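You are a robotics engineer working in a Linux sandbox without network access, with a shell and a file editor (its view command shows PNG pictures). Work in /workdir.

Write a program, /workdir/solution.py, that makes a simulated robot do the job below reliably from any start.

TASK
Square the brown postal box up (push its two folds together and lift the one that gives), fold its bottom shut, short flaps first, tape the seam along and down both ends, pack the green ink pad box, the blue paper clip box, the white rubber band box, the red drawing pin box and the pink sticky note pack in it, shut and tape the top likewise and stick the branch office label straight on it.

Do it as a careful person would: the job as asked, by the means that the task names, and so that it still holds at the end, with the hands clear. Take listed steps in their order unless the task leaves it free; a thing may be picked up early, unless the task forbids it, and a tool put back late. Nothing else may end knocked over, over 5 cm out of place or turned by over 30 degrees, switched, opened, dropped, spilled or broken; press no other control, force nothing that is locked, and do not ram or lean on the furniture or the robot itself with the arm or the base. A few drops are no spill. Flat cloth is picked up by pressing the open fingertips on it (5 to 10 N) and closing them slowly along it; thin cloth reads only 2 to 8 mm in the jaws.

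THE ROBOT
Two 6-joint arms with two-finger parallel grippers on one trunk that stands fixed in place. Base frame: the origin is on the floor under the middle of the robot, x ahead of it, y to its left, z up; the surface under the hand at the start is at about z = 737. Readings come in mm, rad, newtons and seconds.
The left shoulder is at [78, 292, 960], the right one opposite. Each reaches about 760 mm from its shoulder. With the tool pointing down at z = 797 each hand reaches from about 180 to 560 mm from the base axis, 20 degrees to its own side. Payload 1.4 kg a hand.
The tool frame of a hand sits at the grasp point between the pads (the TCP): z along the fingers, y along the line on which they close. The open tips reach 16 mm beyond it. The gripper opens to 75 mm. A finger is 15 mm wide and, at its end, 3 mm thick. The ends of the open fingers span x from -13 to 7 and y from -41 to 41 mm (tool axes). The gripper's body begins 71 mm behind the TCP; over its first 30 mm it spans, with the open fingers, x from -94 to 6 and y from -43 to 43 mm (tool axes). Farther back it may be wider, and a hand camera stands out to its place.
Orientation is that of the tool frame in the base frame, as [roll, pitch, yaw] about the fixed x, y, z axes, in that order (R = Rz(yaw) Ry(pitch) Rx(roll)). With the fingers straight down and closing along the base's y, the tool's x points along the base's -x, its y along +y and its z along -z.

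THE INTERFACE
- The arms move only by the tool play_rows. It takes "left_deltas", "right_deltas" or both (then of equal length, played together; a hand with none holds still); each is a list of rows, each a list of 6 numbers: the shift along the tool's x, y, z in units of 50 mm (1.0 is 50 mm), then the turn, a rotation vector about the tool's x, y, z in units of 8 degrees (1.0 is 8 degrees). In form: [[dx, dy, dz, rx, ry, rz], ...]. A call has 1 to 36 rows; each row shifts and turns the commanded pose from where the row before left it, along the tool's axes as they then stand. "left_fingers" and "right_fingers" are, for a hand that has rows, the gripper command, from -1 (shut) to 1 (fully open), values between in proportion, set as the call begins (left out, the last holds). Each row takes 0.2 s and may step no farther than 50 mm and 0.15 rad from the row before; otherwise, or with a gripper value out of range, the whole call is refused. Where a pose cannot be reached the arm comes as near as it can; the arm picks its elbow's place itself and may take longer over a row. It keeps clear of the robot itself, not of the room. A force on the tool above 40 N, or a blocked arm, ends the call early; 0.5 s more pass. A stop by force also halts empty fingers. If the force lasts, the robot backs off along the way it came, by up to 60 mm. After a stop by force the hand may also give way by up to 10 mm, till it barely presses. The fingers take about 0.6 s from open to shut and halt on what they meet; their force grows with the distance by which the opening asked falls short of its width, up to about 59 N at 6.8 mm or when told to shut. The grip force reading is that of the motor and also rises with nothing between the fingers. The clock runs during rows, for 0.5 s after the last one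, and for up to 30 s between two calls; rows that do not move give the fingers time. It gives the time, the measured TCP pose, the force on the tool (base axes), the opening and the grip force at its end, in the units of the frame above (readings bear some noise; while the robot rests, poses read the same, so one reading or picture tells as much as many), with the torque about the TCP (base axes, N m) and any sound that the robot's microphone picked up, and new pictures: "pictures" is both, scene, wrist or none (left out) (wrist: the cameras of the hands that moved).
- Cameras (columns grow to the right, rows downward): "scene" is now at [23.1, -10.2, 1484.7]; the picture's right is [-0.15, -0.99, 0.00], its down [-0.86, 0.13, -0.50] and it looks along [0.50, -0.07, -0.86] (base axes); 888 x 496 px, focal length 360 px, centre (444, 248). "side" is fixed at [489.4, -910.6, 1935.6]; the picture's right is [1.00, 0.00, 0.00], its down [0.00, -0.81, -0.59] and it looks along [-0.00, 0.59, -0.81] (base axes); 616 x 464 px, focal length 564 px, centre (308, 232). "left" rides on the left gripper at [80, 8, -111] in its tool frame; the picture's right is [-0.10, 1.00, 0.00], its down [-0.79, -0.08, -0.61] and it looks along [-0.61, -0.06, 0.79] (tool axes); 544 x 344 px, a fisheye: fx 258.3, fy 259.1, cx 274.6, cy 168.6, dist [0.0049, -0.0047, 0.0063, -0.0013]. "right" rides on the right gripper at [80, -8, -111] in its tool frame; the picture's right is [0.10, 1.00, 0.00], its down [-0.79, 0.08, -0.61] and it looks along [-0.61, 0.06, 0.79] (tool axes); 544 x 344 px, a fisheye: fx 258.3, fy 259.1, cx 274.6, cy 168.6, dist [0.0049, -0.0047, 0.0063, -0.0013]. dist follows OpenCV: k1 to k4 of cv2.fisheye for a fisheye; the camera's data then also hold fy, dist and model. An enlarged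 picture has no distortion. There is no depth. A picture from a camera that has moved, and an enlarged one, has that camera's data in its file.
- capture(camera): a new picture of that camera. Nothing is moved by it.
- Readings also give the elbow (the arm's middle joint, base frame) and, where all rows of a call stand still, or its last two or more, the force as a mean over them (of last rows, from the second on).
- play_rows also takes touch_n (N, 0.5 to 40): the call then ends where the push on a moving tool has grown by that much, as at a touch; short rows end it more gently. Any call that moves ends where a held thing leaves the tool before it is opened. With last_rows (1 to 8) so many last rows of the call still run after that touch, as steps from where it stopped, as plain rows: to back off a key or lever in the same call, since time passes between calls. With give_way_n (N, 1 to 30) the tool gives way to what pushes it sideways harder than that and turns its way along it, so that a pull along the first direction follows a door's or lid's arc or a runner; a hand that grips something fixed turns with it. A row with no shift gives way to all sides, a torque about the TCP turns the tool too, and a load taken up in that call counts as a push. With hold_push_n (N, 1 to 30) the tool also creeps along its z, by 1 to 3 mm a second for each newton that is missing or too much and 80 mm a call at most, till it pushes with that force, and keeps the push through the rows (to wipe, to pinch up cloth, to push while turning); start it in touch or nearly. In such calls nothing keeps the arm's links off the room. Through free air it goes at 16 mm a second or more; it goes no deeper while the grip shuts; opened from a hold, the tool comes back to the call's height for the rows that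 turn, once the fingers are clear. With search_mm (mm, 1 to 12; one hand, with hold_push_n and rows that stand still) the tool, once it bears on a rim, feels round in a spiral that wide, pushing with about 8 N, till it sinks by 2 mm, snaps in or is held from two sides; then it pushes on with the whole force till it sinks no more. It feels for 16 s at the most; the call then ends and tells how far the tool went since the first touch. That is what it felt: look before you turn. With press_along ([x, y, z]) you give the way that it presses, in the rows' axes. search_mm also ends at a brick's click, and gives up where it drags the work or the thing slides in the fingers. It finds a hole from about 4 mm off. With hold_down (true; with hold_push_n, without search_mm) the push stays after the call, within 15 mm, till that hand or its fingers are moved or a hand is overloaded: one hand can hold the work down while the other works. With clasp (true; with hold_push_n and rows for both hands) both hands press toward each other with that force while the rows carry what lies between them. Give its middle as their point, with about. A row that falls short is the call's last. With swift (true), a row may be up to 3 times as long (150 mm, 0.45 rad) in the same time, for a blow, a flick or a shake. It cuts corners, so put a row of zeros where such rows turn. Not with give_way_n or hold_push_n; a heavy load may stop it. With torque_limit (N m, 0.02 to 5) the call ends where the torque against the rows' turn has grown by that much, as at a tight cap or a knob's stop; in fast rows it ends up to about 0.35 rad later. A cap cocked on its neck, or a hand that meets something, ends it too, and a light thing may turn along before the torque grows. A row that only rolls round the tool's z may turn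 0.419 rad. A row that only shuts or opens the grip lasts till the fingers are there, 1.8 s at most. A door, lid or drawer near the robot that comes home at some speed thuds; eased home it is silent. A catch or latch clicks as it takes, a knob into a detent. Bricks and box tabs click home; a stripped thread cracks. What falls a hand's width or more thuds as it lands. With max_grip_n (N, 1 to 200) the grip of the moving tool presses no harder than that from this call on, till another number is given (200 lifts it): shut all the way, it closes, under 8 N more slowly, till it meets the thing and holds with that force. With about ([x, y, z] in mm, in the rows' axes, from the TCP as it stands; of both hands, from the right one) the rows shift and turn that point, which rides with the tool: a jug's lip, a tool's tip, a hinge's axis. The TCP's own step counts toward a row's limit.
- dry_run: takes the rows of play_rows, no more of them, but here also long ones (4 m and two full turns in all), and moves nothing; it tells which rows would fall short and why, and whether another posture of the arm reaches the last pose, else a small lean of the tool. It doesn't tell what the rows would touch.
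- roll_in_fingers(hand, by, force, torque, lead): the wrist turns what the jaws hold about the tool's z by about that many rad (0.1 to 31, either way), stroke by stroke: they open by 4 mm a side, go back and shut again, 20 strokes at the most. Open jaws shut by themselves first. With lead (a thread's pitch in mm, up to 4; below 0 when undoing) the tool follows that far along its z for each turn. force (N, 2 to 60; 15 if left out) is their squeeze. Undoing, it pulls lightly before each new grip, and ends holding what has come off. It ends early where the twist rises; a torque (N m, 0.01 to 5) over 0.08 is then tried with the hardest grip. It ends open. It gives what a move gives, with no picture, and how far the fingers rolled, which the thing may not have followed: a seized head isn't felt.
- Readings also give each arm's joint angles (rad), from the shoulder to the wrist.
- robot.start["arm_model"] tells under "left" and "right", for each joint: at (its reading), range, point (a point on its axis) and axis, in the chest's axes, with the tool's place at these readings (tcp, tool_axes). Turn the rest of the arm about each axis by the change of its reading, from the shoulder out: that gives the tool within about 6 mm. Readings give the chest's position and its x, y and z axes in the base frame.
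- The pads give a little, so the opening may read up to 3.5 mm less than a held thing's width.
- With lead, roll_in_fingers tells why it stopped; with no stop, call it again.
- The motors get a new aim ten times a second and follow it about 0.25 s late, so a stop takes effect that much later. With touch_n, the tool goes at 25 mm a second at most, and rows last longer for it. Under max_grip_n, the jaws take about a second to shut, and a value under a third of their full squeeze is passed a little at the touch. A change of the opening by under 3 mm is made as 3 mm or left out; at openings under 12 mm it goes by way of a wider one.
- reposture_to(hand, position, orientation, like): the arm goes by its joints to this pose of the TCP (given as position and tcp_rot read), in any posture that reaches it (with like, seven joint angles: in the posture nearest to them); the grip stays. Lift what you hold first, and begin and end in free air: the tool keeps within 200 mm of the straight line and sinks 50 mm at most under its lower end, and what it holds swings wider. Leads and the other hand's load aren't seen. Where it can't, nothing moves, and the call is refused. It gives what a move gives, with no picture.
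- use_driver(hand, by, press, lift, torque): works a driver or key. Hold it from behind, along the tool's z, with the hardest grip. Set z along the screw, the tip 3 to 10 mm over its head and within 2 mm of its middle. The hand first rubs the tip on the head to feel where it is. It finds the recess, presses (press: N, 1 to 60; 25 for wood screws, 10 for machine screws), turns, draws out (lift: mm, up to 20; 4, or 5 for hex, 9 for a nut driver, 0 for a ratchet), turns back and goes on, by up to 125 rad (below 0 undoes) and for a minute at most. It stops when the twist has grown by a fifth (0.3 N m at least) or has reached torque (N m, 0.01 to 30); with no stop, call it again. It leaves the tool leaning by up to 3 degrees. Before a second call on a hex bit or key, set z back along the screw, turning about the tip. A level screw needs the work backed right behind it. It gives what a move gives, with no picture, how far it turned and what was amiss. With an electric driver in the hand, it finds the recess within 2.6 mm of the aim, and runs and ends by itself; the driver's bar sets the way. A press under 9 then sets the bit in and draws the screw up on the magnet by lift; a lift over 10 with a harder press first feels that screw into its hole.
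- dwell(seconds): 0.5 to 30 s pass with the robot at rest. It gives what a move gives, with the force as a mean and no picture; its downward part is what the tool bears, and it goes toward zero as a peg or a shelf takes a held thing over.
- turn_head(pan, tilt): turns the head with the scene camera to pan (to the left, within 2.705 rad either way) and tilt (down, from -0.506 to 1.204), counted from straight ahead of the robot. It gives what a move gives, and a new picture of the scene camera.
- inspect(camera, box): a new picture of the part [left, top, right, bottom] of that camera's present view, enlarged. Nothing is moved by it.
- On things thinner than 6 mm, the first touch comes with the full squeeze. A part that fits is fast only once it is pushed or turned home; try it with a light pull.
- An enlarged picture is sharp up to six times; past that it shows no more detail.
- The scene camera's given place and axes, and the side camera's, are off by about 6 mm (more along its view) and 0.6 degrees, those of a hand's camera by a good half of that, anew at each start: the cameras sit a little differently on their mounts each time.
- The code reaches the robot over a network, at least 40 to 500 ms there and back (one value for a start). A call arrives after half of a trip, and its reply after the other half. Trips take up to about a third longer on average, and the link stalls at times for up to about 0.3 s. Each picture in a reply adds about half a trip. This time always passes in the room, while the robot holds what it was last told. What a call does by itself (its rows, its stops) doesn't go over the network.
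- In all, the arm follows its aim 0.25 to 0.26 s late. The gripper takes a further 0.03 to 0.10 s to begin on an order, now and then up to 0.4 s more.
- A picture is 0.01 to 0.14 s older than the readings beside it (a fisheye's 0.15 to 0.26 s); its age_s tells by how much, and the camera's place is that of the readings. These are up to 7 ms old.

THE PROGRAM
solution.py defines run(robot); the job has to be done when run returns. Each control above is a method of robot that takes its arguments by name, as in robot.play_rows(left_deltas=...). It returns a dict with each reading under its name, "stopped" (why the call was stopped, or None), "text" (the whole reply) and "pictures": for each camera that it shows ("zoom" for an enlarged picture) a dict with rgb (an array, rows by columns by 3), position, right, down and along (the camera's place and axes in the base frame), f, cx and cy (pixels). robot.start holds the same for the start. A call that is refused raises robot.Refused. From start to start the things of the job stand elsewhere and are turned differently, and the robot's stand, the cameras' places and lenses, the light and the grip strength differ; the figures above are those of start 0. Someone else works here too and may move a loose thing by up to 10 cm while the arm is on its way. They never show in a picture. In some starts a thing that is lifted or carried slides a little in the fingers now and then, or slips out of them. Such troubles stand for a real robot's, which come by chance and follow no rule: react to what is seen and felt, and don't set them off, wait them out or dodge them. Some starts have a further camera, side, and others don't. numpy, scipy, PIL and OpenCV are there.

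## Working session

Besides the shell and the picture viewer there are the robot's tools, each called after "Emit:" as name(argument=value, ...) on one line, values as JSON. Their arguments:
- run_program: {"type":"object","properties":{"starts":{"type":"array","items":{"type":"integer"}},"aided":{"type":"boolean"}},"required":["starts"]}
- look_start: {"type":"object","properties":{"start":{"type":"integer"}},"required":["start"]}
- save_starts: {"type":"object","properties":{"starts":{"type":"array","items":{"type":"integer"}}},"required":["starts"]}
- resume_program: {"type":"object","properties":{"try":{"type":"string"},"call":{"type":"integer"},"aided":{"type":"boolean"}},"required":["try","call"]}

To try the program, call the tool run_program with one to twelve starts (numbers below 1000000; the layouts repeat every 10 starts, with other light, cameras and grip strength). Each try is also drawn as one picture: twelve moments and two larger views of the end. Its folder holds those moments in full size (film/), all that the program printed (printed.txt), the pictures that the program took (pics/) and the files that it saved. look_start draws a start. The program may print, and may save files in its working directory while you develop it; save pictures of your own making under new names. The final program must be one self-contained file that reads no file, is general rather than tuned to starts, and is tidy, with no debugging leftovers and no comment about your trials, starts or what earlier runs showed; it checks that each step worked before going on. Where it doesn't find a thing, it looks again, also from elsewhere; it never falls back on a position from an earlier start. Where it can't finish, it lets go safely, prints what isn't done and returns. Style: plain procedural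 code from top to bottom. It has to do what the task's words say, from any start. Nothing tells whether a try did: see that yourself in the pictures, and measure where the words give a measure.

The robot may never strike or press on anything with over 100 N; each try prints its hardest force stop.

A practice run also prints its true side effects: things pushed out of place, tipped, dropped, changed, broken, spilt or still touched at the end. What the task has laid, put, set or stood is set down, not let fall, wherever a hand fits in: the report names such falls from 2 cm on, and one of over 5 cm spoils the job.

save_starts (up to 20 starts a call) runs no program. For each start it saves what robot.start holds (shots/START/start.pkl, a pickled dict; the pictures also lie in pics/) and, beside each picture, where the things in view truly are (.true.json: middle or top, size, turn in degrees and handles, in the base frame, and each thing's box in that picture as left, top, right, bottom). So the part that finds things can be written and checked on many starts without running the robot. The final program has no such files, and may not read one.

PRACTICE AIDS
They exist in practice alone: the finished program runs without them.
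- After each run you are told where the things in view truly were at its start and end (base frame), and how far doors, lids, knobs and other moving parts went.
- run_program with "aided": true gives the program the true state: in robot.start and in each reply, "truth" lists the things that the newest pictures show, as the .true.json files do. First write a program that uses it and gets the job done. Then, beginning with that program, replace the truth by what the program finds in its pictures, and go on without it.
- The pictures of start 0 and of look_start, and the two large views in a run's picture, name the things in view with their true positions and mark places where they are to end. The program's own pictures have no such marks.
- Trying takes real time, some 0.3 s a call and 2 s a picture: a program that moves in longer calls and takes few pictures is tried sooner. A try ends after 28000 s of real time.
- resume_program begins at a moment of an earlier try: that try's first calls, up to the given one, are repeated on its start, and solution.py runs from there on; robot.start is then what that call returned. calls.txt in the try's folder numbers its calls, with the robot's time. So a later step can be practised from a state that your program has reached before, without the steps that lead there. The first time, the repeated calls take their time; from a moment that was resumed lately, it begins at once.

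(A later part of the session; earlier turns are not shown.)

```bash
cd /workdir && cat src/80_label.py src/75_pack.py
```

```text
# ---------------------------------------------------------------- labelling
# Aims are in the label's frame. It is taken by the end that overhangs its feeder.

def label_grip(heading, roll, dip):
    point = vec(-43 - min(abs(heading) / 6, 7), -20 * sin(heading) ** 3, LABEL_HEIGHT + 1)
    return Aim(point, turn(Y, dip) @ pointing(heading, 0, roll), NIL, TIP - 3 * X, 30)


def dip_of(grip):
    """By how much a grip bends the label's end up."""
    return np.degrees(np.arccos(abs(grip.R[2, 1])))


def peeling(grip):
    return [shifted(grip, vec(-32, 0, 12)), grip] + [opened(shifted(grip, vec(x, 0, z)), 0) for x, z in ((0, 25), (-10, 60), (-20, 130))]


def laying(grip):
    """The label's free end comes down first; the fingers then slide off the other end."""
    slopes = np.linspace(dip_of(grip) + 14, dip_of(grip) / 3.5, 3)
    down = [opened(shifted(grip, vec(96 * (1 - cos(slope)), 0, 96 * sin(slope))), 0) for slope in slopes]
    return [over(down[0], 35), *down] + [opened(shifted(down[-1], vec(x, 0, z)), 10) for x, z in ((0, 0), (-32, 0), (-36, 25))]


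def hanging_label(grip, bends=np.zeros((1, 2))):
    """The outline of the label as it hangs from the fingers, in the tool's frame, for each row of further droop and twist."""
    droop, twist = bends.T[..., None, None]
    slopes = droop * vec(0, 0, 1, 1, 1)[:, None] + vec(0, 0, 4, 10, 17)[:, None]
    lengths = np.diff(np.r_[grip.p[0], -57, np.linspace(grip.p[0], 57, 4)])[:, None]
    spine = np.cumsum(lengths * (cos(slopes) * X - sin(slopes) * Z), 1)
    across = cos(twist) * Y + sin(twist) * Z
    outline = np.hstack([spine + (38 - grip.p[1]) * across, (spine - (38 + grip.p[1]) * across)[:, ::-1]])
    return outline @ turn(Y, -dip_of(grip)) @ grip.R + grip.at


def dabbing(place, tool, along, across):
    """Shut fingertips press on spots all over the label, from its free end on."""
    spots = [(35, 8), *itertools.product(np.linspace(49, -49, along), np.linspace(28, -28, across))]
    return [Aim(spot_on(place, vec(x, y, LABEL_HEIGHT + 1)), tool, -6 * Z, TIP + 5 * X, 0) for x, y in spots]


def label_place(box, spin=90):
    """The label goes lengthwise on the far flap."""
    return np.r_[spot_on(box.place, vec(34, 0, 95 - LABEL_HEIGHT)), box.place[3] + spin]


def plan_labelling(box):
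    """The ways of laying the label and of pressing it down; the choice is the grips in taking and in laying it."""
    def picking(grip):
        plan = rate(paths_on(S.place[LABEL.name], {"right": peeling(grip)}), (LABEL.name, "box"), grip)
        return plan._replace(ease=min(plan.ease, room_beside(box_solid(box), plan.paths)))

    def putting(grip, place):
        plan = rate(paths_on(place, {"right": laying(grip)}), ("box",), (place, grip))
        return plan._replace(ease=min(plan.ease, room_beside(box_solid(box), plan.paths) + 12))

    def plan(*style):
        grips = [label_grip(*style, dip) for dip in (24, 34, 44, 52)]
        places = [label_place(box, spin) for spin in (90, -90)]
        pick, put = easiest(map(picking, grips)), easiest(itertools.starmap(putting, itertools.product(grips, places)))
        if min(pick.ease, put.ease) < -4:
            return Plan(min(pick.ease, put.ease), {})
        dabs = (dabbing(put.choice[0], pointing(*pose), 2, 2) for pose in by_preference((-60, -30, -90, 0, -120, 30), (55, 42, 30)))
        dab = easiest(rate({"left": aims, "right": put.paths["right"][3:4] + [resting("right")] * 4}, ("box",)) for aims in dabs)
        S.style = style, dip_of(pick.choice), dip_of(put.choice[1]), put.choice[0][3] - box.place[3]  # DEV
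        return Plan(min(pick.ease, put.ease, dab.ease), {**dab.paths, **put.paths}, (pick.choice, put.choice[1]))
    # Coming from the side, the fingers' broad backs have to face away from the feeder.
    styles = itertools.product(sorted(range(-77, 78, 7), key=abs), (90, -90))
    return easiest(plan(heading, roll) for heading, roll in styles if heading * roll < 45 * 90)


def take_label():
    look_for(LABEL, "right")
    look_at_box()
    bring_box(azimuth(S.home) + 15, plan_labelling, enough=0)
    _, S.labelling, (first_grip, grip) = feasible(plan_labelling(S.box))
    print("   style", S.style)  # DEV
    reach_for(LABEL, "right", first_grip, peeling(first_grip)[0].p - first_grip.p + 45 * Z)
    way = [aim_on(S.place[LABEL.name], aim) for aim in peeling(first_grip)]
    move({"right": way[:2]}, mm=10)
    settle("right")
    S.arm["right"].load = Load(LABEL, grip, 0, NIL, np.c_[hanging_label(grip)[0, 2:-2], [15] * 6])
    for squeeze in (6, 200):  # slowly at first, lest a fingertip strike the feeder's edge
        fingers("right", 0, rows=7, max_grip_n=squeeze)
    move({"right": way[2:]}, mm=8)


def whiteness(views, points):
    """How much these points look like the label's paper, in the view that shows them best."""
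    papers = [cv2.dilate(np.float32(likeness(view, WHITE) * ~arm_mask(view)), np.ones((7, 7))) for view in views]
    return max(sample(paper, project(view, points[None])).mean() for view, paper in zip(views, papers))


def lay_label():
    arm = S.arm["right"]
    if not arm.load:
        take_label()
    grip, way, pressing = arm.load.grip, S.labelling["right"], S.labelling["left"][0]
    travel({"right": way[0], "left": resting("left")}, pace=0.7)
    tool, outline = feel("right", NIL), hanging_label(grip)[0]
    blank = tool.p + (0.8 * outline[2:-2] + 0.2 * outline.mean(0)) @ tool.R.T
    views = [close_up("scene", blank.mean(0), 130)]
    try:
        views += look_at({"left": blank.mean(0)}, 265)
    except Failed:  # where the left hand has no room, the scene camera's picture has to do
        travel({"left": resting("left")})
    print("   label white %.2f" % whiteness(views, blank), end="")  # DEV
    seat = seat_in_jaws(views, lambda bends: rim(hanging_label(grip, bends)), vec(9, 6, 9, 20, 12, 12), 0.25)
    trace("label")  # DEV
    if whiteness(views, blank) < 0.3:
        arm.load = None
        raise Failed("the label is not in the fingers")
    way = [reseated(aim, seat * (1, 0, 1, 1)) for aim in way]
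    move({"right": way[:4]}, mm=7)
    arm.load = None
    with contextlib.suppress(Failed):  # the free end sticks by now, pressed or not
        travel({"left": over(pressing, 50)}, rest=0)
        move({"left": [over(pressing, 0), pressing]}, mm=10)
    move({"right": way[4:5]}, rest=2)
    move({"right": way[5:]}, mm=7)
    move({"left": [over(S.arm["left"].aim, rise) for rise in (0, 40)]})


def check_label():
    """See that the label lies straight on the box; returns its place."""
    for attempt in range(3):
        centre = spot_on(label_place(S.box), LABEL_HEIGHT * Z)
        views = look_at({hand: centre for hand in HANDS}, 300, attempt) + [close_up("scene", centre, 220)]
        place = find(LABEL, views, label_place(S.box)[:3], 70) if fit_box(views, RIGID) else None
        trace("labelled")  # DEV
        if place is not None and abs(wrap(place[3] - S.box.place[3], 90)) < 10:
            return place
    raise Failed("the label is not seen to lie straight on the box")


def press_label():
    place = check_label()
    dabs = (dabbing(place, pointing(*pose), 7, 4) for pose in by_preference((-30, -60, 0, -90), (65, 55, 42, 30)))
    first, *spots = feasible(easiest(rate({"left": aims}, ("box",)) for aims in dabs)).paths["left"]
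    travel({"left": over(first, 50), "right": resting("right")})
    strokes = [aim for spot in spots for aim in (over(spot, 7), over(spot, 0), spot, spot, over(spot, 7))]
    move({"left": strokes + [over(spots[-1], 50)]}, mm=20)
    check_label()
# ---------------------------------------------------------------- packing
# The hand is nearly as long as the box, so its slant settles where along the box it sets a thing down.

FLOOR, PACKED_END = 7.5, -99
Slot = namedtuple("Slot", "slants across right_end bottom")


def size_of(good):
    _, _, length, width, _, height = good.blocks[0]
    return length, width, height


def packing_order():
    """The goods and their slots: two at the box's right end, the two nearest in its middle, and the last on top."""
    by_distance = sorted(GOODS, key=lambda good: norm(S.place[good.name][:3] - SHOULDER["left"]))
    first, second, last = sorted(by_distance[2:], key=size_of)
    slanting = (35, 41)
    ends = [(first, Slot(slanting, -33, PACKED_END, FLOOR)), (second, Slot(slanting, 33, PACKED_END, FLOOR))]
    middles = [(good, Slot(range(0, int((80 - size_of(other)[0]) / 1.7), 3), slot.across, PACKED_END + size_of(other)[0] + 9, FLOOR))
               for good, (other, slot) in zip(by_distance[1::-1], ends)]
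    return ends + middles + [(last, Slot(slanting, 26, PACKED_END, FLOOR + size_of(second)[2]))]


def plan_packing(box, good, slot):
    """The way down into a slot; the choice is the grip that goes with it."""
    length, width, height = size_of(good)
    touching = [other.name for other in GOODS] + ["box", "table"]

    def plan(slant):
        along = max(-6 - 1.7 * slant, -62)
        grip = Aim(vec(min(slot.right_end - along, -13) + length / 2, 0, max(21, height - 5)), pointing(0, 90 - slant), NIL, NIL, width + 20)
        way = [Aim(vec(slot.across * share, along, z), turn(Y, -slot.across / 4) @ pointing(-90, 90 - lean), NIL, NIL, 0) for share, z, lean
               in ((0.5, 215, max(slant, 25)), (0.7, 110, max(slant, 6)), (0.8, 75, slant), (1, slot.bottom + grip.p[2], slant))]
        pick, put = rate({"left": [aim_on(S.place[good.name], grip)]}, touching), rate(paths_on(box.place, {"left": way}), touching, grip)
        return put._replace(ease=min(put.ease + 3, pick.ease + 9, room_beside(box_solid(box), pick.paths)))
    return easiest(map(plan, slot.slants))


def plan_all_packing(box):
    return Plan(min(plan_packing(box, good, slot).ease for good, slot in S.packing), {})


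def holds(good):
    """Whether the left fingers have a good, which may have come to lie on its side."""
    return min(abs(gap("left") + 1 - size) for size in size_of(good)[1:]) < 4.5


def put_in(good, slot):
    bring_box(azimuth(S.home), plan_all_packing, enough=0)
    _, paths, grip = plan_packing(S.box, good, slot)
    aim = reach_for(good, "left", grip, 65 * Z)
    move({"left": [over(aim, 30), aim]}, mm=15)
    settle("left")
    fingers("left", 0, rows=5, max_grip_n=22)
    print("   gap", gap("left"))  # DEV
    if not holds(good):
        move({"left": [aim, over(aim)]})
        raise Failed(f"the fingers missed the {good.name}")
    S.arm["left"].load = Load(good, grip, 0.6, -grip.p @ grip.R, np.array([np.r_[(15 * Z - grip.p) @ grip.R, 30]]))
    del S.solids[good.name]
    move({"left": [over(S.arm["left"].aim, 70)]}, mm=15, rest=0)
    travel(starts(paths))
    move(part(paths, 1, 3), mm=12)
    settle("left")
    goal = paths["left"][-1]
    move({"left": [over(goal, 4), pushing(goal, -1.5 * Z)]}, mm=7)
    short, loose = feel("left").p - goal.p, gap("left") + 9
    print("   down", grip.p, short, feel("left").force)  # DEV
    trace("in")  # DEV
    if norm(short[:2]) > 25 or slot.bottom + short[2] + size_of(good)[2] > 84 or not holds(good):
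        raise Failed(f"the {good.name} did not go into the box")
    S.arm["left"].load, S.place[good.name] = None, np.r_[goal.p[:2], S.table, 0]
    goal = over(goal, max(0, short[2] - 3))
    move({"left": [opened(goal, loose)]}, rest=2, max_grip_n=200)
    move({"left": [opened(aim, loose) for aim in [over(goal, 22)] + paths["left"][-2::-1]]}, mm=14, rest=0)


def packed(good):
    """Whether a good is in the box. One that has left the fingers near its rim or beside it is looked for."""
    def depth():
        return -distance(box_solid(S.box), S.place[good.name][:3] + 70 * Z)
    look_at_box(8 * FLAPS, hands=("left",))
    if good.name not in S.solids and depth() < 25:
        try:
            look_for(good, "left")
        except Failed:
            return depth() > -100  # so near to the box, only its walls can hide it
    return depth() > 0


def pack_next():
    good, slot = S.packing[0]
    if not packed(good):
        put_in(good, slot)
    if not packed(good):
        raise Failed(f"the {good.name} lies beside the box")
    S.solids.pop(good.name, None)
    del S.packing[0]
```

```bash
cd /workdir && cat src/55_things.py
```

```text
# ---------------------------------------------------------------- finding the things

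def block(x, y, length, width, bottom, top):
    """The top and the sides of an upright block."""
    lid = vec(x, y, top) + np.array([(-1, -1, 0), (1, -1, 0), (1, 1, 0), (-1, 1, 0)]) * vec(length, width, 0) / 2
    drop = (top - bottom) * Z
    return [lid] + [np.array([a, b, b - drop, a - drop]) for a, b in zip(lid, np.roll(lid, 1, 0)) if top > bottom]


def circle(centre, radius):
    return centre + 1.02 * radius * level(np.arange(0, 360, 30))


def rim(line):
    """A closed line, as thin faces."""
    after = np.roll(line, 1, -2)
    return np.stack([line, after, after + 0.01, line + 0.01], -2)


def ring(centre, radius):
    return list(rim(circle(centre, radius)))


# A thing in its own frame: its tint, the patches that have this tint, its faces and the blocks that it fills.
# A tint is log(red / green) and log(blue / green) less those of the table's wood.
Thing = namedtuple("Thing", "name tint patches faces blocks")
RED, WHITE = (0.72, 0.24), (-0.18, 0.28)


def packet(name, tint, length, width, height):
    faces = block(0, 0, length, width, 0, height)
    return Thing(name, tint, faces[:1], faces, [(0, 0, length, width, 0, height)])


GREEN_BOX = packet("green ink pad box", (-0.8, -0.08), 84, 52, 22)
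BLUE_BOX = packet("blue paper clip box", (-0.52, 0.76), 72, 46, 26)
WHITE_BOX = packet("white rubber band box", WHITE, 70, 48, 30)
RED_BOX = packet("red drawing pin box", RED, 60, 44, 28)
PINK_PACK = packet("pink sticky note pack", (0.27, 0.46), 52, 40, 32)
GOODS = (GREEN_BOX, BLUE_BOX, WHITE_BOX, RED_BOX, PINK_PACK)
BOARD_HEIGHT = 8
HUB, HANDLE = vec(36.5, 8.5, 54), (-93.5, -17.7, 120, 20, 12, 46)
GUN = Thing("tape gun", RED, [circle(HUB, 36), block(*HANDLE)[0]], block(*HANDLE) + ring(HUB, 36) + ring(HUB, 54),
            [HANDLE, *[(36.5, 8.5, *size, 0, 56) for size in ((106, 50), (86, 86), (50, 106))], (115, -35, 76, 54, 0, 56)])
LABEL_HEIGHT, FEEDER = 75, (26, 0, 118, 120, 0, 76)
STICKY_END = (-52, 0, 60, 126, 50, 92)  # with a wide berth, since it clings to whatever grazes it
LABEL_FACES = block(0, 0, 114, 76, LABEL_HEIGHT, LABEL_HEIGHT)
LABEL = Thing("branch office label", WHITE, LABEL_FACES, LABEL_FACES, [FEEDER, STICKY_END])


RIGID, WALLS, FLAPS = np.zeros(5), vec(1, 0, 0, 0, 0), vec(0, 1, 1, 1, 1)


def carton(lying, lower_flaps, taped=False):
    """The postal box's shape, long side along y. Its values: the walls' angle, then the near, far, right and left upper flaps'."""
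    def faces(values):
        shear, near, far, right, left = values.T[..., None]
        slant = 150 * (sin(shear) * X - cos(shear) * Y)
        first = 110 * Y - (75 * X + 0 * slant if lying else slant / 2)
        corners = [first, first - 220 * Y, first - 220 * Y + slant, first + slant]
        quads = []
        for a, b, rim, upper_flap in zip(corners, corners[1:] + corners[:1], (45.5, 41.5) * 2, (near, right, far, left)):
            run = unit(b - a)
            inward = np.cross(Z, run)
            a, b = a - 2.5 * inward, b - 2.5 * inward
            quads.append((a - rim * Z, b - rim * Z, b + rim * Z, a + rim * Z))
            for up, angle in ((Z, upper_flap), (-Z, lower_flaps)):
                flap = 76 * (cos(angle) * up + sin(angle) * inward)
                hinge = a + rim * up + 2.5 * run, b + rim * up - 2.5 * run
                quads.append((*hinge, hinge[1] + flap, hinge[0] + flap))
        if taped:
            quads.append([corner + 0 * slant for corner in block(0, 0, 48, 226, 47.3, 47.3)[0]])
        quads = np.array(quads).transpose(2, 0, 1, 3)
        return quads @ turn(Y, 90) + 78.5 * Z if lying else quads + (47.3 if lower_flaps else 121.5) * Z
    return faces


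def spot_on(place, point):
    """A point of a thing's own frame in the base frame; a place is x, y, z and yaw."""
    return place[:3] + point @ turn(Z, place[3]).T


def aim_on(place, aim):
    """An aim of a thing's own frame in the base frame."""
    c, s = cos(place[3]), sin(place[3])
    R = np.array([(c, -s, 0), (s, c, 0), (0, 0, 1)])
    return Aim(place[:3] + R @ aim.p, R @ aim.R, R @ aim.force, aim.at, aim.gap)


def paths_on(place, paths):
    return {hand: [aim_on(place, aim) for aim in aims] for hand, aims in paths.items()}


def solids_of(blocks, place):
    return [Solid(spot_on(place, vec(x, y, (bottom + top) / 2)), turn(Z, place[3]), vec(length, width, top - bottom) / 2)
            for x, y, length, width, bottom, top in blocks]


def note(thing, place):
    S.place[thing.name], S.solids[thing.name] = place, solids_of(thing.blocks, place)


def extent(box):
    """The least and the greatest corner of the postal box, in its own frame."""
    corners = carton(box.lying, box.lower_flaps)(box.angles[None]).reshape(-1, 3)
    return corners.min(0), corners.max(0)


def shut(box):
    """Whether the long upper flaps stay down, which they do only when taped."""
    return min(box.angles[1:3]) > 70


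def box_solid(box):
    low, high = extent(box)
    return solids_of([(*(low + high)[:2] / 2, *(high - low)[:2], low[2], high[2])], box.place)[0]


def note_box(**changes):
    """Record the postal box's place, stance or angles, and the room that it now takes."""
    vars(S.box).update(changes)
    S.solids["box"] = [box_solid(S.box)]


def behind_box(view, points):
    """Which points the postal box hides, if its place is known."""
    if "box" not in S.solids:
        return np.zeros(points.shape[:-1], bool)
    return hidden(view, points, placed(carton(S.box.lying, S.box.lower_flaps)(S.box.angles[None]), S.box.place[None])[0])


def tints(view):
    """Each pixel's tint and, third, its brightness, all against the wood and card in the picture."""
    tone = cv2.transform(np.log(cv2.blur(view.rgb, (3, 3)) + np.float32(10)), np.array([(1, -1, 0), (0, -1, 1), [1 / 3] * 3]))
    wood = (abs(tone[..., 0] - 0.2) < 0.13) & (abs(tone[..., 1] + 0.33) < 0.18)
    return tone - (np.median(tone[wood], 0) if wood.any() else np.float32([0.19, -0.32, 4.85]))


def likeness(view, tint):
    """How much each pixel looks like a tint, from 0 to 1."""
    tone = tints(view)
    if tint == WHITE:
        return np.exp(-(norm(tone[..., :2] - tint) / 0.13) ** 2) * np.clip(3 * tone[..., 2] + 0.7, 0, 1)
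    strength = np.clip(tone[..., :2] @ tint / dot(vec(*tint), tint), 0.65, 1.4)
    return np.exp(-(norm(tone[..., :2] - strength[..., None] * tint) / 0.16) ** 2)


def best_views(views, point, count):
    """The views that show most of what is round a point, and largest."""
    def worth(view):
        pixels = project(view, circle(point, 35)[None])
        shown = sample(np.float32(~arm_mask(view)), pixels) * ~behind_box(view, circle(point, 35))
        return shown.mean() ** 3 * cv2.contourArea(np.float32(pixels[0])) ** 0.5
    chosen = sorted(views, key=worth)[-count:]
    return [view for view in chosen if worth(view) >= 0.15 * worth(chosen[-1])]


def find(thing, views, near, reach, rise=3):
    """The place of a thing within reach of a point on its ground, or None if the pictures do not show it."""
    cell = max(2, reach // 170)
    steps = np.arange(-reach - 170, reach + 170, cell)
    grid = near + steps[:, None, None] * Y + steps[:, None] * X
    raised = grid + np.mean([patch[0, 2] for patch in thing.patches]) * Z
    votes = seen = 0
    for view in views:
        shown = ~arm_mask(view)
        laid = sample(np.float32(np.dstack([likeness(view, thing.tint) * shown, shown])), project(view, raised))
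        steepness = unit(view.p - raised)[..., 2] ** 2 * ~behind_box(view, raised)
        votes, seen = votes + laid[..., 0] * steepness, seen + laid[..., 1] * steepness
    votes = np.float32(votes / (seen + 0.05))
    best, guess = 0.25, None
    for yaw in range(-180, 180, 6) if thing is GUN else range(-90, 90, 6):
        inside = np.zeros((170 // cell * 2 + 1,) * 2, np.float32)
        for patch in thing.patches:
            cv2.fillConvexPoly(inside, np.int32((patch @ turn(Z, -yaw))[:, :2] / cell + len(inside) / 2), 1)
        around = cv2.dilate(inside, np.ones((12 // cell * 2 + 1,) * 2)) - inside
        match = cv2.filter2D(votes, -1, inside / inside.sum() - around / around.sum()) * (norm(grid - near) <= reach)
        if match.max() > best:
            best, guess = match.max(), np.r_[grid.reshape(-1, 3)[match.argmax()], yaw]
    if guess is None:
        return None
    chosen = best_views(views, spot_on(guess, thing.patches[0].mean(0)), 5)
    place, _, quality = fit(chosen, lambda values: np.array([thing.faces]), guess, vec(5 + rise, 5 + rise, rise, 7), 300)
    if thing is LABEL:  # which end overhangs is told by how it lay before
        before = S.place.get(LABEL.name, np.zeros(4))[3]
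        place[3] = before + wrap(place[3] - before, 180)
    print("   find", thing.name[:5], place, "m %.2f q %.2f" % (best, quality)) if rise < 10 or best < .45 or quality < .25 else None  # DEV
    return place if quality > max(0.12, 0.075 / best) else None


def look_at(points, reach, attempt=0, swings=None):
    """Pictures of a point for each hand in points, swung outward round it by one of its swings; further attempts give others."""
    aims = {hand: [S.arm[hand].aim if S.arm[hand].load else resting(hand)] for hand in HANDS if hand not in points}

    def plan(hand, dip, swing, roll, back):
        heading = azimuth(points[hand] - SHOULDER[hand]) + (0, 25, -25)[attempt % 3] + SIDE[hand] * swing
        return rate({**aims, hand: [looking_at(points[hand], reach + back + 40 * attempt, heading, dip, heading + 180 + SIDE[hand] * roll)]})
    for hand in points:
        choices = by_preference((66, 58, 50, 42, 34, 26), (swings or {}).get(hand, (0, -15, 15, -30, 30)), (0, -30, 30), (0, 40, 80))
        aims = feasible(easiest((plan(hand, *choice) for choice in choices), enough=15)).paths
    return look_from({hand: aims[hand][0] for hand in points})


def look_for(thing, hand):
    """Find a thing anew near where it was last seen, from several sides if need be."""
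    last = S.place[thing.name]
    for attempt in range(3):
        views = look_at({hand: last[:3] + 40 * Z}, 290, attempt) + [close_up("scene", last[:3], 240)]
        place = find(thing, views, last[:3], 130 + 60 * attempt)
        if place is not None and norm(place - last) > 20:  # it may have left the board, so its height is taken anew
            views += look_at({hand: place[:3] + 40 * Z}, 250, 1 + attempt % 2)
            place = find(thing, views, np.r_[place[:2], S.table + BOARD_HEIGHT / 2 * (thing in GOODS)], 30, rise=6)
        if place is not None:
            return note(thing, place)
    raise Failed(f"the {thing.name} was not found")


def fit_box(views, leeway, reach=110, spin=30, others=()):
    """Fit the postal box to the pictures, as it is noted or in one of the other stances; leeway is that of its angles."""
    fits = [(fit(views, carton(box.lying, box.lower_flaps, shut(box)), np.r_[S.box.place[:2], S.table, S.box.place[3], box.angles],
                 np.r_[reach, reach, 3, spin, leeway], int(reach * spin * 2)), box) for box in (S.box, *others)]
    (values, _, quality), box = max(fits, key=lambda pair: pair[0].support)
    print("   box", values[[0, 1, 3, 4, 5, 6, 7, 8]].round().astype(int), "moved", (values[:4] - S.box.place)[[0, 1, 3]].round().astype(int), "q %.2f" % quality, "OTHER" * (box is not S.box), end=" ")  # DEV
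    if quality > 0.13:
        note_box(place=vec(*values[:2], S.table, values[3]), angles=values[4:], lying=box.lying, lower_flaps=box.lower_flaps)
    return quality > 0.13


def look_at_box(leeway=RIGID, hands=HANDS, others=()):
    """Find the postal box anew, from several sides if need be, unless it has only just been seen."""
    if S.box_seen is S.reply:
        return
    for attempt in range(3):
        middle = S.solids["box"][0].centre
        views = look_at({hand: middle for hand in hands}, 380, attempt)
        if fit_box(views + [close_up("scene", middle, 240)], leeway, 110 + 30 * attempt, 30 + 20 * attempt, others):
            S.box_seen = S.reply
            return
    raise Failed("the postal box was not found as it should stand")


def card_solid(points):
    """The leaning instruction card, from the spots that stand high over the table."""
    points = points[(points[:, 2] > S.table + 90) & (points[:, 0] > 450)]
    if len(points) < 20:
        return S.solids["card"]
    trios = np.random.default_rng(0).choice(points, (300, 3))
    normals = unit(np.cross(trios[:, 1] - trios[:, 0], trios[:, 2] - trios[:, 0]) + 1e-6)
    on_plane = abs(dot(points - trios[:, :1], normals[:, None])) < 6
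    points = points[on_plane[on_plane.sum(1).argmax()]]
    R = axes(np.linalg.svd(points - points.mean(0))[2][2], Z)
    low, high = (points @ R).min(0) - vec(130, 30, 3), (points @ R).max(0) + vec(30, 30, 3)
    face = Solid(R @ (low + high) / 2, R, (high - low) / 2)
    back = R[:, 2] * np.sign(R[0, 2])
    return [face._replace(centre=face.centre + 60 * back, half=face.half + 60 * Z)]


def survey():
    """Look round with both hands, calibrate, and find everything on the table."""
    views = []
    for angles in SURVEY:
        poses = {hand: posture(hand, vec(*angles)) for hand in HANDS}
        views += look_from({hand: Aim(pose.p, pose.R, at=NIL) for hand, pose in poses.items()})
        if angles[1] < 0:  # with the arms drawn back, the scene camera sees most
            views += [close_up("scene", WORK_AREA + side * Y, 300) for side in (-250, 250)]
    S.views = views  # DEV
    take_stock(views, calibrate(views))


def take_stock(views, points):
    """Find the table, the things of the job and what stands round them in the survey's pictures."""
    low = points[abs(points[:, 2] - WORK_AREA[2] - 10) < 60, 2]
    ground = np.r_[WORK_AREA[:2], np.percentile(low, 7) - BOARD_HEIGHT]
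    for thing in (GREEN_BOX, BLUE_BOX, PINK_PACK, RED_BOX, WHITE_BOX, GUN, LABEL):
        known = [S.place[good.name][:3] for good in GOODS if good.name in S.place]
        near, reach = (np.mean(known, 0), 220) if known and thing in GOODS else (ground + BOARD_HEIGHT * Z * (thing in GOODS), 680)
        place = find(thing, views, near, reach, rise=12)
        if place is None:
            raise Failed(f"the {thing.name} was not found")
        note(thing, place)
    S.table = np.median([S.place[good.name][2] - BOARD_HEIGHT for good in GOODS] + 2 * [S.place[GUN.name][2], S.place[LABEL.name][2]])
    S.solids["card"] = card_solid(points)
    goods = np.array([S.place[good.name] for good in GOODS])
    board = np.r_[goods[:, :2].mean(0), S.table, np.median(goods[:, 3])]
    S.solids["wall"] = solids_of([(0, 410, 2000, 400, -500, 1000)], board)  # the room may end not far beyond the goods
    S.box = SimpleNamespace(place=vec(*(0.6 * board + 0.4 * S.place[GUN.name])[:3], 0), lying=True, lower_flaps=0, angles=2 * WALLS)
    if not fit_box(best_views(views, S.box.place[:3] - 75 * Y, 5), RIGID, 200, 45):
        raise Failed("the flat postal box was not found")
    note_homes()


def note_homes():
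    S.home = np.r_[spot_on(S.box.place, -75 * Y), S.box.place[3]]
    S.gun_home, S.gun_rest, S.gun_taken = S.place[GUN.name], S.place[GUN.name], False
    # What lies on the table shows how far it reaches at least.
    feet = [spot_on(S.box.place, carton(True, 0)(S.box.angles[None]).reshape(-1, 3))]
    feet += [spot_on(S.place[thing.name], np.vstack(thing.faces)) for thing in GOODS + (GUN, LABEL)]
    feet += [card.centre + side * card.R[:, 1] for card in S.solids["card"] for side in (-120, 120)]
    S.table_top = cv2.convexHull(np.float32(np.vstack(feet)[:, :2]))
```

```bash
cd /workdir && cat src/70_tape.py
```

```text
# ---------------------------------------------------------------- taping

ROLLER = vec(141.5, -50.5, 29)
GUN_BALLS = np.array([(x, -17.7, 29, 20) for x in (-140, -110, -80, -45)] + [(122, -38, 29, 28)]
                     + [(36.5 + x, 8.5 + y, 29, 30) for x in (-20, 20) for y in (-20, 20)])
# The gun lies with its handle toward the robot and can only be taken with the camera over the handle.
# The wrist reaches round both ends of the box only with the camera toward the roller, so the gun is turned first.
WORKING_GRIP = Aim(vec(-52, -17.7, 26), pointing(0, 88, 180), NIL, NIL, 60)
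# The steeper a plain grip is, the farther back and up it has to be for the fingers' broad backs to clear the roll.
PLAIN_GRIPS = [shifted(WORKING_GRIP, vec(-back, 0, up))._replace(R=pointing(0, dip))
               for dip, back, up in ((75, 5, 3), (60, 0, 0), (90, 8, 11), (102, 22, 11))]
GUN_RIMS = np.array([face for centre, radius in ((HUB, 54), (ROLLER, 12)) for z in (5, 53) for face in ring(vec(*centre[:2], z), radius)]
                    + [np.array([(20, -43, 5), (141, -62, 5), (141, -62, 53), (20, -43, 53)])])


def gun_load(grip):
    return Load(GUN, grip, 4.3, (vec(8, -5, 29) - grip.p) @ grip.R, np.c_[(GUN_BALLS[:, :3] - grip.p) @ grip.R, GUN_BALLS[:, 3]])


def rolling(along, height, lean, force=NIL):
    """The gun's roller over the seam, from the middle of the box's top; the handle leans forward."""
    gun = axes(-X, -cos(lean) * Z - sin(lean) * Y)
    return Aim(vec(0, along, height), gun @ WORKING_GRIP.R, force, (ROLLER - WORKING_GRIP.p) @ WORKING_GRIP.R, 0)


ON_END, ON_TOP, TAB = 6.5 * Y, Y - 7 * Z, 57
# The stroke in two halves of three legs each; the soft wrist gets round the corners only without pressing.
FIRST_HALF = [[rolling(-149, 15, 8), rolling(-146, -TAB, 0), rolling(-126, -TAB, 0), rolling(-125.5, -TAB, 0, ON_END), rolling(-125.5, -4, 5, ON_END)],
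              [rolling(-126, -2, 5), rolling(-124, 16, 8), rolling(-114, 24, 10), rolling(-96, 20, 10)],
              [rolling(-93, 12, 10), rolling(-91, 12, 10, ON_TOP), rolling(10, 12, 5, ON_TOP)]]
SECOND_HALF = [[rolling(10, 12, 5, ON_TOP), rolling(100, 12, 30, ON_TOP * Z)],
               [rolling(103, 16, 40), rolling(124, 12, 52), rolling(129, -10, 55), rolling(125.5, -12, 55, -ON_END), rolling(125.5, -TAB, 55, -ON_END)],
               [rolling(130, -TAB, 30, -ON_END), rolling(135, -TAB, 30), rolling(180, 25 - TAB, 25)]]


def plan_taping(box):
    """The gun's stroke; the left hand first holds both flaps shut, then steadies the box from beside the seam."""
    top = box.place + vec(0, 0, middle(box) + 47.3, 0)

    def plan(stroke, rise, holds):
        alone = rate(paths_on(top, {"right": stroke}), ("box", "table", GUN.name), load=gun_load(WORKING_GRIP))
        if alone.ease < -4:
            return alone
        ways = ({"left": [hold] * len(stroke) + [over(hold, rise)] * 2, "right": stroke + stroke[::len(stroke) - 1]} for hold in holds)
        return easiest(rate(paths_on(top, way), ("box", "table", GUN.name), load=gun_load(WORKING_GRIP)) for way in ways)

    first = plan(sum(FIRST_HALF, []), 70, (Aim(vec(0, 78, 4), pointing(heading, dip), -21 * Z, TIP, 75)
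                                           for heading, dip in by_preference((-95, -110, -80), (45, 35, 55))))
    second = plan(sum(SECOND_HALF, []), 40, (Aim(vec(60, along, 4), pointing(heading, dip), -18 * Z, TIP, 0)
                                             for along, heading, dip in by_preference((20, -20), (-150, -130, -170, -115), (35, 45, 25))))
    return Plan(min(first.ease, second.ease), {}, (starts(first.paths), starts(second.paths)))


def gun_room(place, *grips):
    """The room that the gun has at a place, and the hand in these grips on it."""
    balls = spot_on(place, GUN_BALLS[:, :3])
    room = min(room_round(balls, (GUN.name,), GUN_BALLS[:, 3] + 6), within_table(balls[3:]) + 30, 10)
    return min([room] + [plan_gun_grip(grip, place).ease if room > -4 else room - 20 for grip in grips])


def turned_place():
    """A place near its own at which the gun lies turned for the working grip, out of the box's way."""
    home, grip = S.gun_home, S.arm["right"].load.grip

    def plan(x, y, spin):
        place = home + vec(0, 0, 0, spin)
        place[:3] += spot_on(home, grip.p + vec(x, y, 0)) - spot_on(place, grip.p)
        apart = norm(spot_on(place, GUN_BALLS[:, :3]) - S.home[:3]).min()
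        return Plan(gun_room(place, grip, WORKING_GRIP) + apart / 40 - 5, {}, place)
    choices = itertools.product(range(-100, 161, 20), range(-140, 41, 20), range(0, 141, 10))
    return feasible(easiest(itertools.starmap(plan, choices), np.inf)).choice


def free_place(near):
    """A place for the gun in the hand, as near to this one as the other things now allow."""
    places = [near + vec(x, y, 0, spin) for x, y, spin in by_preference(*[(0, 12, -12, 26, -26)] * 2, (0, 10, -10, 20, -20))]
    return easiest((Plan(gun_room(place, S.arm["right"].load.grip), {}, place) for place in places), enough=-3).choice


def check_feeder():
    """The label's feeder stands next to the gun; see whether it has been moved."""
    last = S.place[LABEL.name]
    place = find(LABEL, [S.view["right"], close_up("scene", last[:3], 240)], last[:3], 130)
    if place is not None:
        note(LABEL, place)


def fetch(thing, hand):
    """Draw a thing toward a hand's shoulder, with slanting jaws shut lightly on it."""
    place, (x, y, _, width, bottom, _) = S.place[thing.name], thing.blocks[0]

    def plan(heading, dip, roll, swing):
        here = aim_on(place, Aim(vec(x, y, bottom + 12), turn(X, roll) @ pointing(heading, dip), NIL, TIP, width + 23))
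        pull = 80 * level(azimuth(SHOULDER[hand] - here.p) + swing)
        there, body = shifted(here, pull), spot_on(place, np.vstack(thing.faces)) + pull
        way = [over(here), here] + [opened(here, 0)] * 6 + [opened(there, 0)] + [there] * 3 + [over(there)]
        room = min(room_round(body, (thing.name,)), within_table([there.p]) + 30)
        return Plan(min(rate({hand: way}, (thing.name, "table")).ease, max(room, -3)), {hand: way}, pull)
    rolls = (0, 20, -20, 38, -38) if thing is GUN else (0, 10, -10)
    _, paths, pull = feasible(easiest(itertools.starmap(plan, by_preference((0, 180), (58, 70), rolls, (0, 35, -35)))))
    travel(starts(paths))
    move(part(paths, 1), mm=10, max_grip_n=10)
    note(thing, place + np.r_[pull, 0])


def bring_in_reach(thing, hand, grip):
    """Find a thing, and fetch it if it has come to lie too far off for a grip; returns its place."""
    for _ in range(4):
        look_for(thing, hand)
        aim = aim_on(S.place[thing.name], grip)
        if joints_for(hand, [aim])[1][0] > -6:
            return S.place[thing.name]
        if thing is LABEL or norm((aim.p - SHOULDER[hand])[:2]) < 400:
            break
        fetch(thing, hand)
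    raise Failed(f"the {thing.name} lies out of this grip's reach")


def reach_for(thing, hand, grip, back):
    """Take a hand to where its way to a grip on a thing begins, and see that the thing has stayed where it was."""
    planned = S.place[thing.name]
    for _ in range(2):
        expected = bring_in_reach(thing, hand, grip)
        if norm(expected - planned) > 20:
            raise Failed(f"the {thing.name} has been moved")
        views = look_from({hand: aim_on(expected, shifted(grip, back))})
        place, _, quality = fit(views, lambda _: np.array([thing.faces]), expected, vec(20, 20, 3, 10), 600)
        print("   stays", place - expected, "q %.2f" % quality)  # DEV
        if quality > 0.22 and norm(place - expected) < 7:
            note(thing, expected + 0.7 * (place - expected))
            break
    return aim_on(S.place[thing.name], grip)


def take_gun(grip):
    aim = reach_for(GUN, "right", grip, 70 * Z)
    check_feeder()
    if not S.gun_taken:  # if it has been shifted meanwhile, it goes back near both of its places
        shift = S.place[GUN.name] - S.gun_home
        S.gun_home, S.gun_taken = S.place[GUN.name] - shift * 25 / max(norm(shift[:2]), 50), True
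    move({"right": [over(aim, 30), aim]}, mm=15)
    settle("right")
    fingers("right", 0, max_grip_n=200)
    print("   gun gap", gap("right"))  # DEV
    if not 16 < gap("right") < 27:
        move({"right": [aim, over(aim)]})
        raise Failed("the fingers missed the tape gun's handle")
    S.arm["right"].load = gun_load(grip)
    del S.solids[GUN.name]


def set_down(hand, place):
    """Lower what a hand holds on to a place just below, and leave it there."""
    thing, grip = S.arm[hand].load[:2]
    aim = opened(aim_on(place, grip), 0)
    move({hand: [over(aim, 12), aim]}, mm=8)
    S.arm[hand].load = None
    note(thing, place)
    move({hand: [aim, opened(aim, grip.gap)]}, rest=2)
    move({hand: [over(opened(aim, grip.gap))]})


def put_back(hand):
    thing, grip = S.arm[hand].load[:2]
    place = free_place(S.gun_rest) if thing is GUN else S.place[thing.name]
    travel({hand: over(opened(aim_on(place, grip), 0), 70)}, pace=0.7)
    set_down(hand, place)


def plan_gun_grip(grip, *places):
    aims = [aim_on(place, grip) for place in places]
    plan = rate({"right": aims + [over(aim) for aim in aims]}, (GUN.name, "table"), grip, NOTHING)
    return plan._replace(ease=min(plan.ease, room_beside(S.solids["robot"][0], plan.paths) - 22))


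def turn_gun(near):
    """Lift the gun a little, or over what is in the way, and lay it down at a place near by."""
    S.gun_rest, start, place, grip = near, S.place[GUN.name], free_place(near), S.arm["right"].load.grip
    if abs(place[3] - start[3]) > 160 or min(gun_room(start + (place - start) * share, grip) for share in (0.25, 0.5, 0.75)) < -4:
        move({"right": [over(S.arm["right"].aim, 90)]}, mm=12)
        return put_back("right")
    move({"right": [over(S.arm["right"].aim, 15)]}, mm=8)
    move({"right": [over(opened(aim_on(place, grip), 0), 15)]}, mm=12, deg=5)
    set_down("right", place)


def put_gun_home():
    take_gun(easiest((plan_gun_grip(grip, S.place[GUN.name], S.gun_home) for grip in PLAIN_GRIPS + [WORKING_GRIP]), enough=2).choice)
    turn_gun(S.gun_home)
    look_for(GUN, "right")
    miss = S.place[GUN.name] - S.gun_home
    if norm(miss[:2]) > 45 or abs(wrap(miss[3])) > 26:
        raise Failed("the tape gun is not back in its place")


TAPE_TINT = vec(0.17, -0.3, 0)


def bare_stretches():
    """Look along the seam and down both ends; returns how many of these three stretches are seen to lack tape."""
    top = S.box.place + vec(0, 0, middle(S.box) + 47.3, 0)
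    views = look_at({hand: spot_on(top, -80 * SIDE[hand] * Y) for hand in HANDS}, 330, swings={"right": (65, 50, 30, 0)})
    stretches = [(Z, np.arange(-100, 101, 10)[:, None] * Y)] + [(end, 114 * end - np.arange(8, 30, 3)[:, None] * Z) for end in (Y, -Y)]
    bare = 0
    for normal, line in stretches:
        shares = []
        for view in views:
            points = spot_on(top, line[:, None] + vec(0, -45, 45)[:, None] * X)
            pixels = project(view, points)
            facing = unit(view.p - points[:, 0]) @ turn(Z, top[3]) @ normal
            seen = (sample(np.float32(~arm_mask(view)), pixels) > 0.9).all(1) & (facing > 0.25)
            colour = sample(tints(view), pixels) @ TAPE_TINT / dot(TAPE_TINT, TAPE_TINT)
            if seen.mean() > 0.5:
                shares.append((colour[:, 0] - colour[:, 1:].mean(1) > 0.4)[seen].mean())
                print("   tape", normal.astype(int), "%.1f %.1f" % (shares[-1], np.median(colour[:, 0] - colour[:, 1:].mean(1))), end="")  # DEV
        bare += max(shares, default=1) < 0.8
    return bare


def seat_in_jaws(views, shape, leeway, least):
    """How what the right hand holds has slid and pivoted. Its shape is given in the tool's frame and may have further values."""
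    tool = feel("right", NIL)

    def held(seats):
        return tool.p + (shape(seats[:, 4:]) @ turn(Y, -seats[:, 3:4])[:, None] + seats[:, None, None, :3]) @ tool.R.T
    values, _, quality = fit(views, held, np.zeros(4 + len(leeway)), np.r_[np.zeros(4), leeway], 3000)
    print("   seat", values[4:], "q %.2f" % quality)  # DEV
    S.seats = getattr(S, "seats", [])[-1:] + [(views, tool, S.arm["right"].load.grip)]  # DEV
    return values[4:8] * (quality > least)


def reseated(aim, seat, most=20):
    """The aim that takes a held thing to the same place although it has slid and pivoted; the hand turns by most at the most."""
    return aim._replace(R=aim.R @ turn(Y, -np.clip(seat[3], -most, most)), at=turn(Y, seat[3]) @ aim.at + seat[:3])


def line_up(along_seam):
    """The gun may have pivoted in the jaws and the box sways under the left hand; see both, and bend the stroke to them."""
    expected = S.box.place + vec(0, 0, middle(S.box) - 47.3, 0)
    scene = close_up("scene", spot_on(expected, vec(0, -70, 130)), 170)
    place = fit([scene], carton(False, 90), np.r_[expected, 90 * (WALLS + FLAPS)], np.r_[12, 12, 1, 4, RIGID], 600).values[:4]
    print("   line up", (place - expected), end="")  # DEV
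    seat = seat_in_jaws([along_seam, scene], lambda _: (GUN_RIMS - WORKING_GRIP.p) @ WORKING_GRIP.R, vec(6, 4, 6, 15), 0.08)
    top, seat = place + vec(0, 0, 2 * 47.3, 0), seat * (0, 0, 1, 1)
    return [[[aim_on(top, reseated(aim, seat, 6)) for aim in leg] for leg in half] for half in (FIRST_HALF, SECOND_HALF)]


def roll_along(leg, hold, leeway=26):
    """Lead the roller through these aims against the left hand's hold; returns what was heard."""
    S.heard = ""
    move({"right": leg, "left": resisting(hold, leg, 0.55)}, mm=7, deg=4)
    print("   leg", ((feel("right").p - leg[-1].p) @ turn(Z, S.box.place[3])).round(), S.heard.replace("rip", "r").replace(", ", ""), end="")  # DEV
    if astray("right") > leeway:
        raise Failed("the tape gun's roller has left its way")
    return S.heard


def lay_strip(first, second):
    """Roll one strip up the right end, along the seam and down the left end. Tells whether it was heard to stick all the way."""
    hold, brace = first["left"], second["left"]
    _, along_seam = look_from({"right": first["right"], "left": over(hold, 70)}, pace=0.7)
    midway = level(S.box.place[3]) * 38 * (sin(S.box.angles[1]) - sin(S.box.angles[2]))  # between the flaps' edges
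    move({"left": [shifted(hold, midway + rise * Z) for rise in (60, 0 if shut(S.box) else 30)] + [hold]}, mm=8)
    (climb, corner, along), second_half = line_up(along_seam)
    trace("held")  # DEV
    sounds = [roll_along(climb, hold), roll_along(corner, hold, 35)]
    if (corner[-1].p - feel("right").p) @ level(S.box.place[3] + 90) > 14:  # the tape's pull has kept the roller below the edge
        sounds.append(roll_along([over(corner[-2], 10), over(corner[-1], 8)], hold))
    sounds.append(roll_along(along, hold))
    trace("half")  # DEV
    move({"left": [over(hold, 0), over(hold, 40)]})
    travel({"left": over(brace, 30)}, rest=0)
    move({"left": [over(brace, 0), brace]}, mm=10)
    sounds += [roll_along(leg, brace) for leg in second_half]
    trace("taped")  # DEV
    move({"left": [over(brace, 0), over(brace, 40)]})
    first_end, *seam, second_end, _ = sounds
    return first_end.endswith("rip") and "snap" not in "".join(seam) and second_end.startswith("rip")


def use_gun():
    """Take the gun, lay a strip and put the gun down again."""
    if GUN.name not in S.solids:
        look_for(GUN, "right")
    if plan_gun_grip(WORKING_GRIP, S.place[GUN.name]).ease < -2:
        take_gun(easiest((plan_gun_grip(grip, S.place[GUN.name]) for grip in PLAIN_GRIPS), enough=2).choice)
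        turn_gun(turned_place())
    look_at_box(vec(0, 8, 8, 0, 0))
    bring_box(azimuth(S.home) + 55, plan_taping, enough=-1)
    halves, S.untaped = feasible(plan_taping(S.box)).choice, moved(S.box, S.box.place)
    take_gun(WORKING_GRIP)
    move({"right": [over(S.arm["right"].aim, 90)]}, mm=15)
    S.strip_laid = lay_strip(*halves)
    note_box(angles=90 * (WALLS + FLAPS))
    travel({"left": resting("left")})
    put_back("right")


def tape_seam():
    if not S.strip_laid:
        use_gun()
    look_at_box(vec(0, 6, 6, 0, 0), others=[S.untaped])
    sound, S.strip_laid = S.strip_laid and shut(S.box) and not bare_stretches(), False
    if not sound:
        raise Failed("the tape does not hold the seam from end to end")
    note_box(angles=90 * (WALLS + FLAPS))
```

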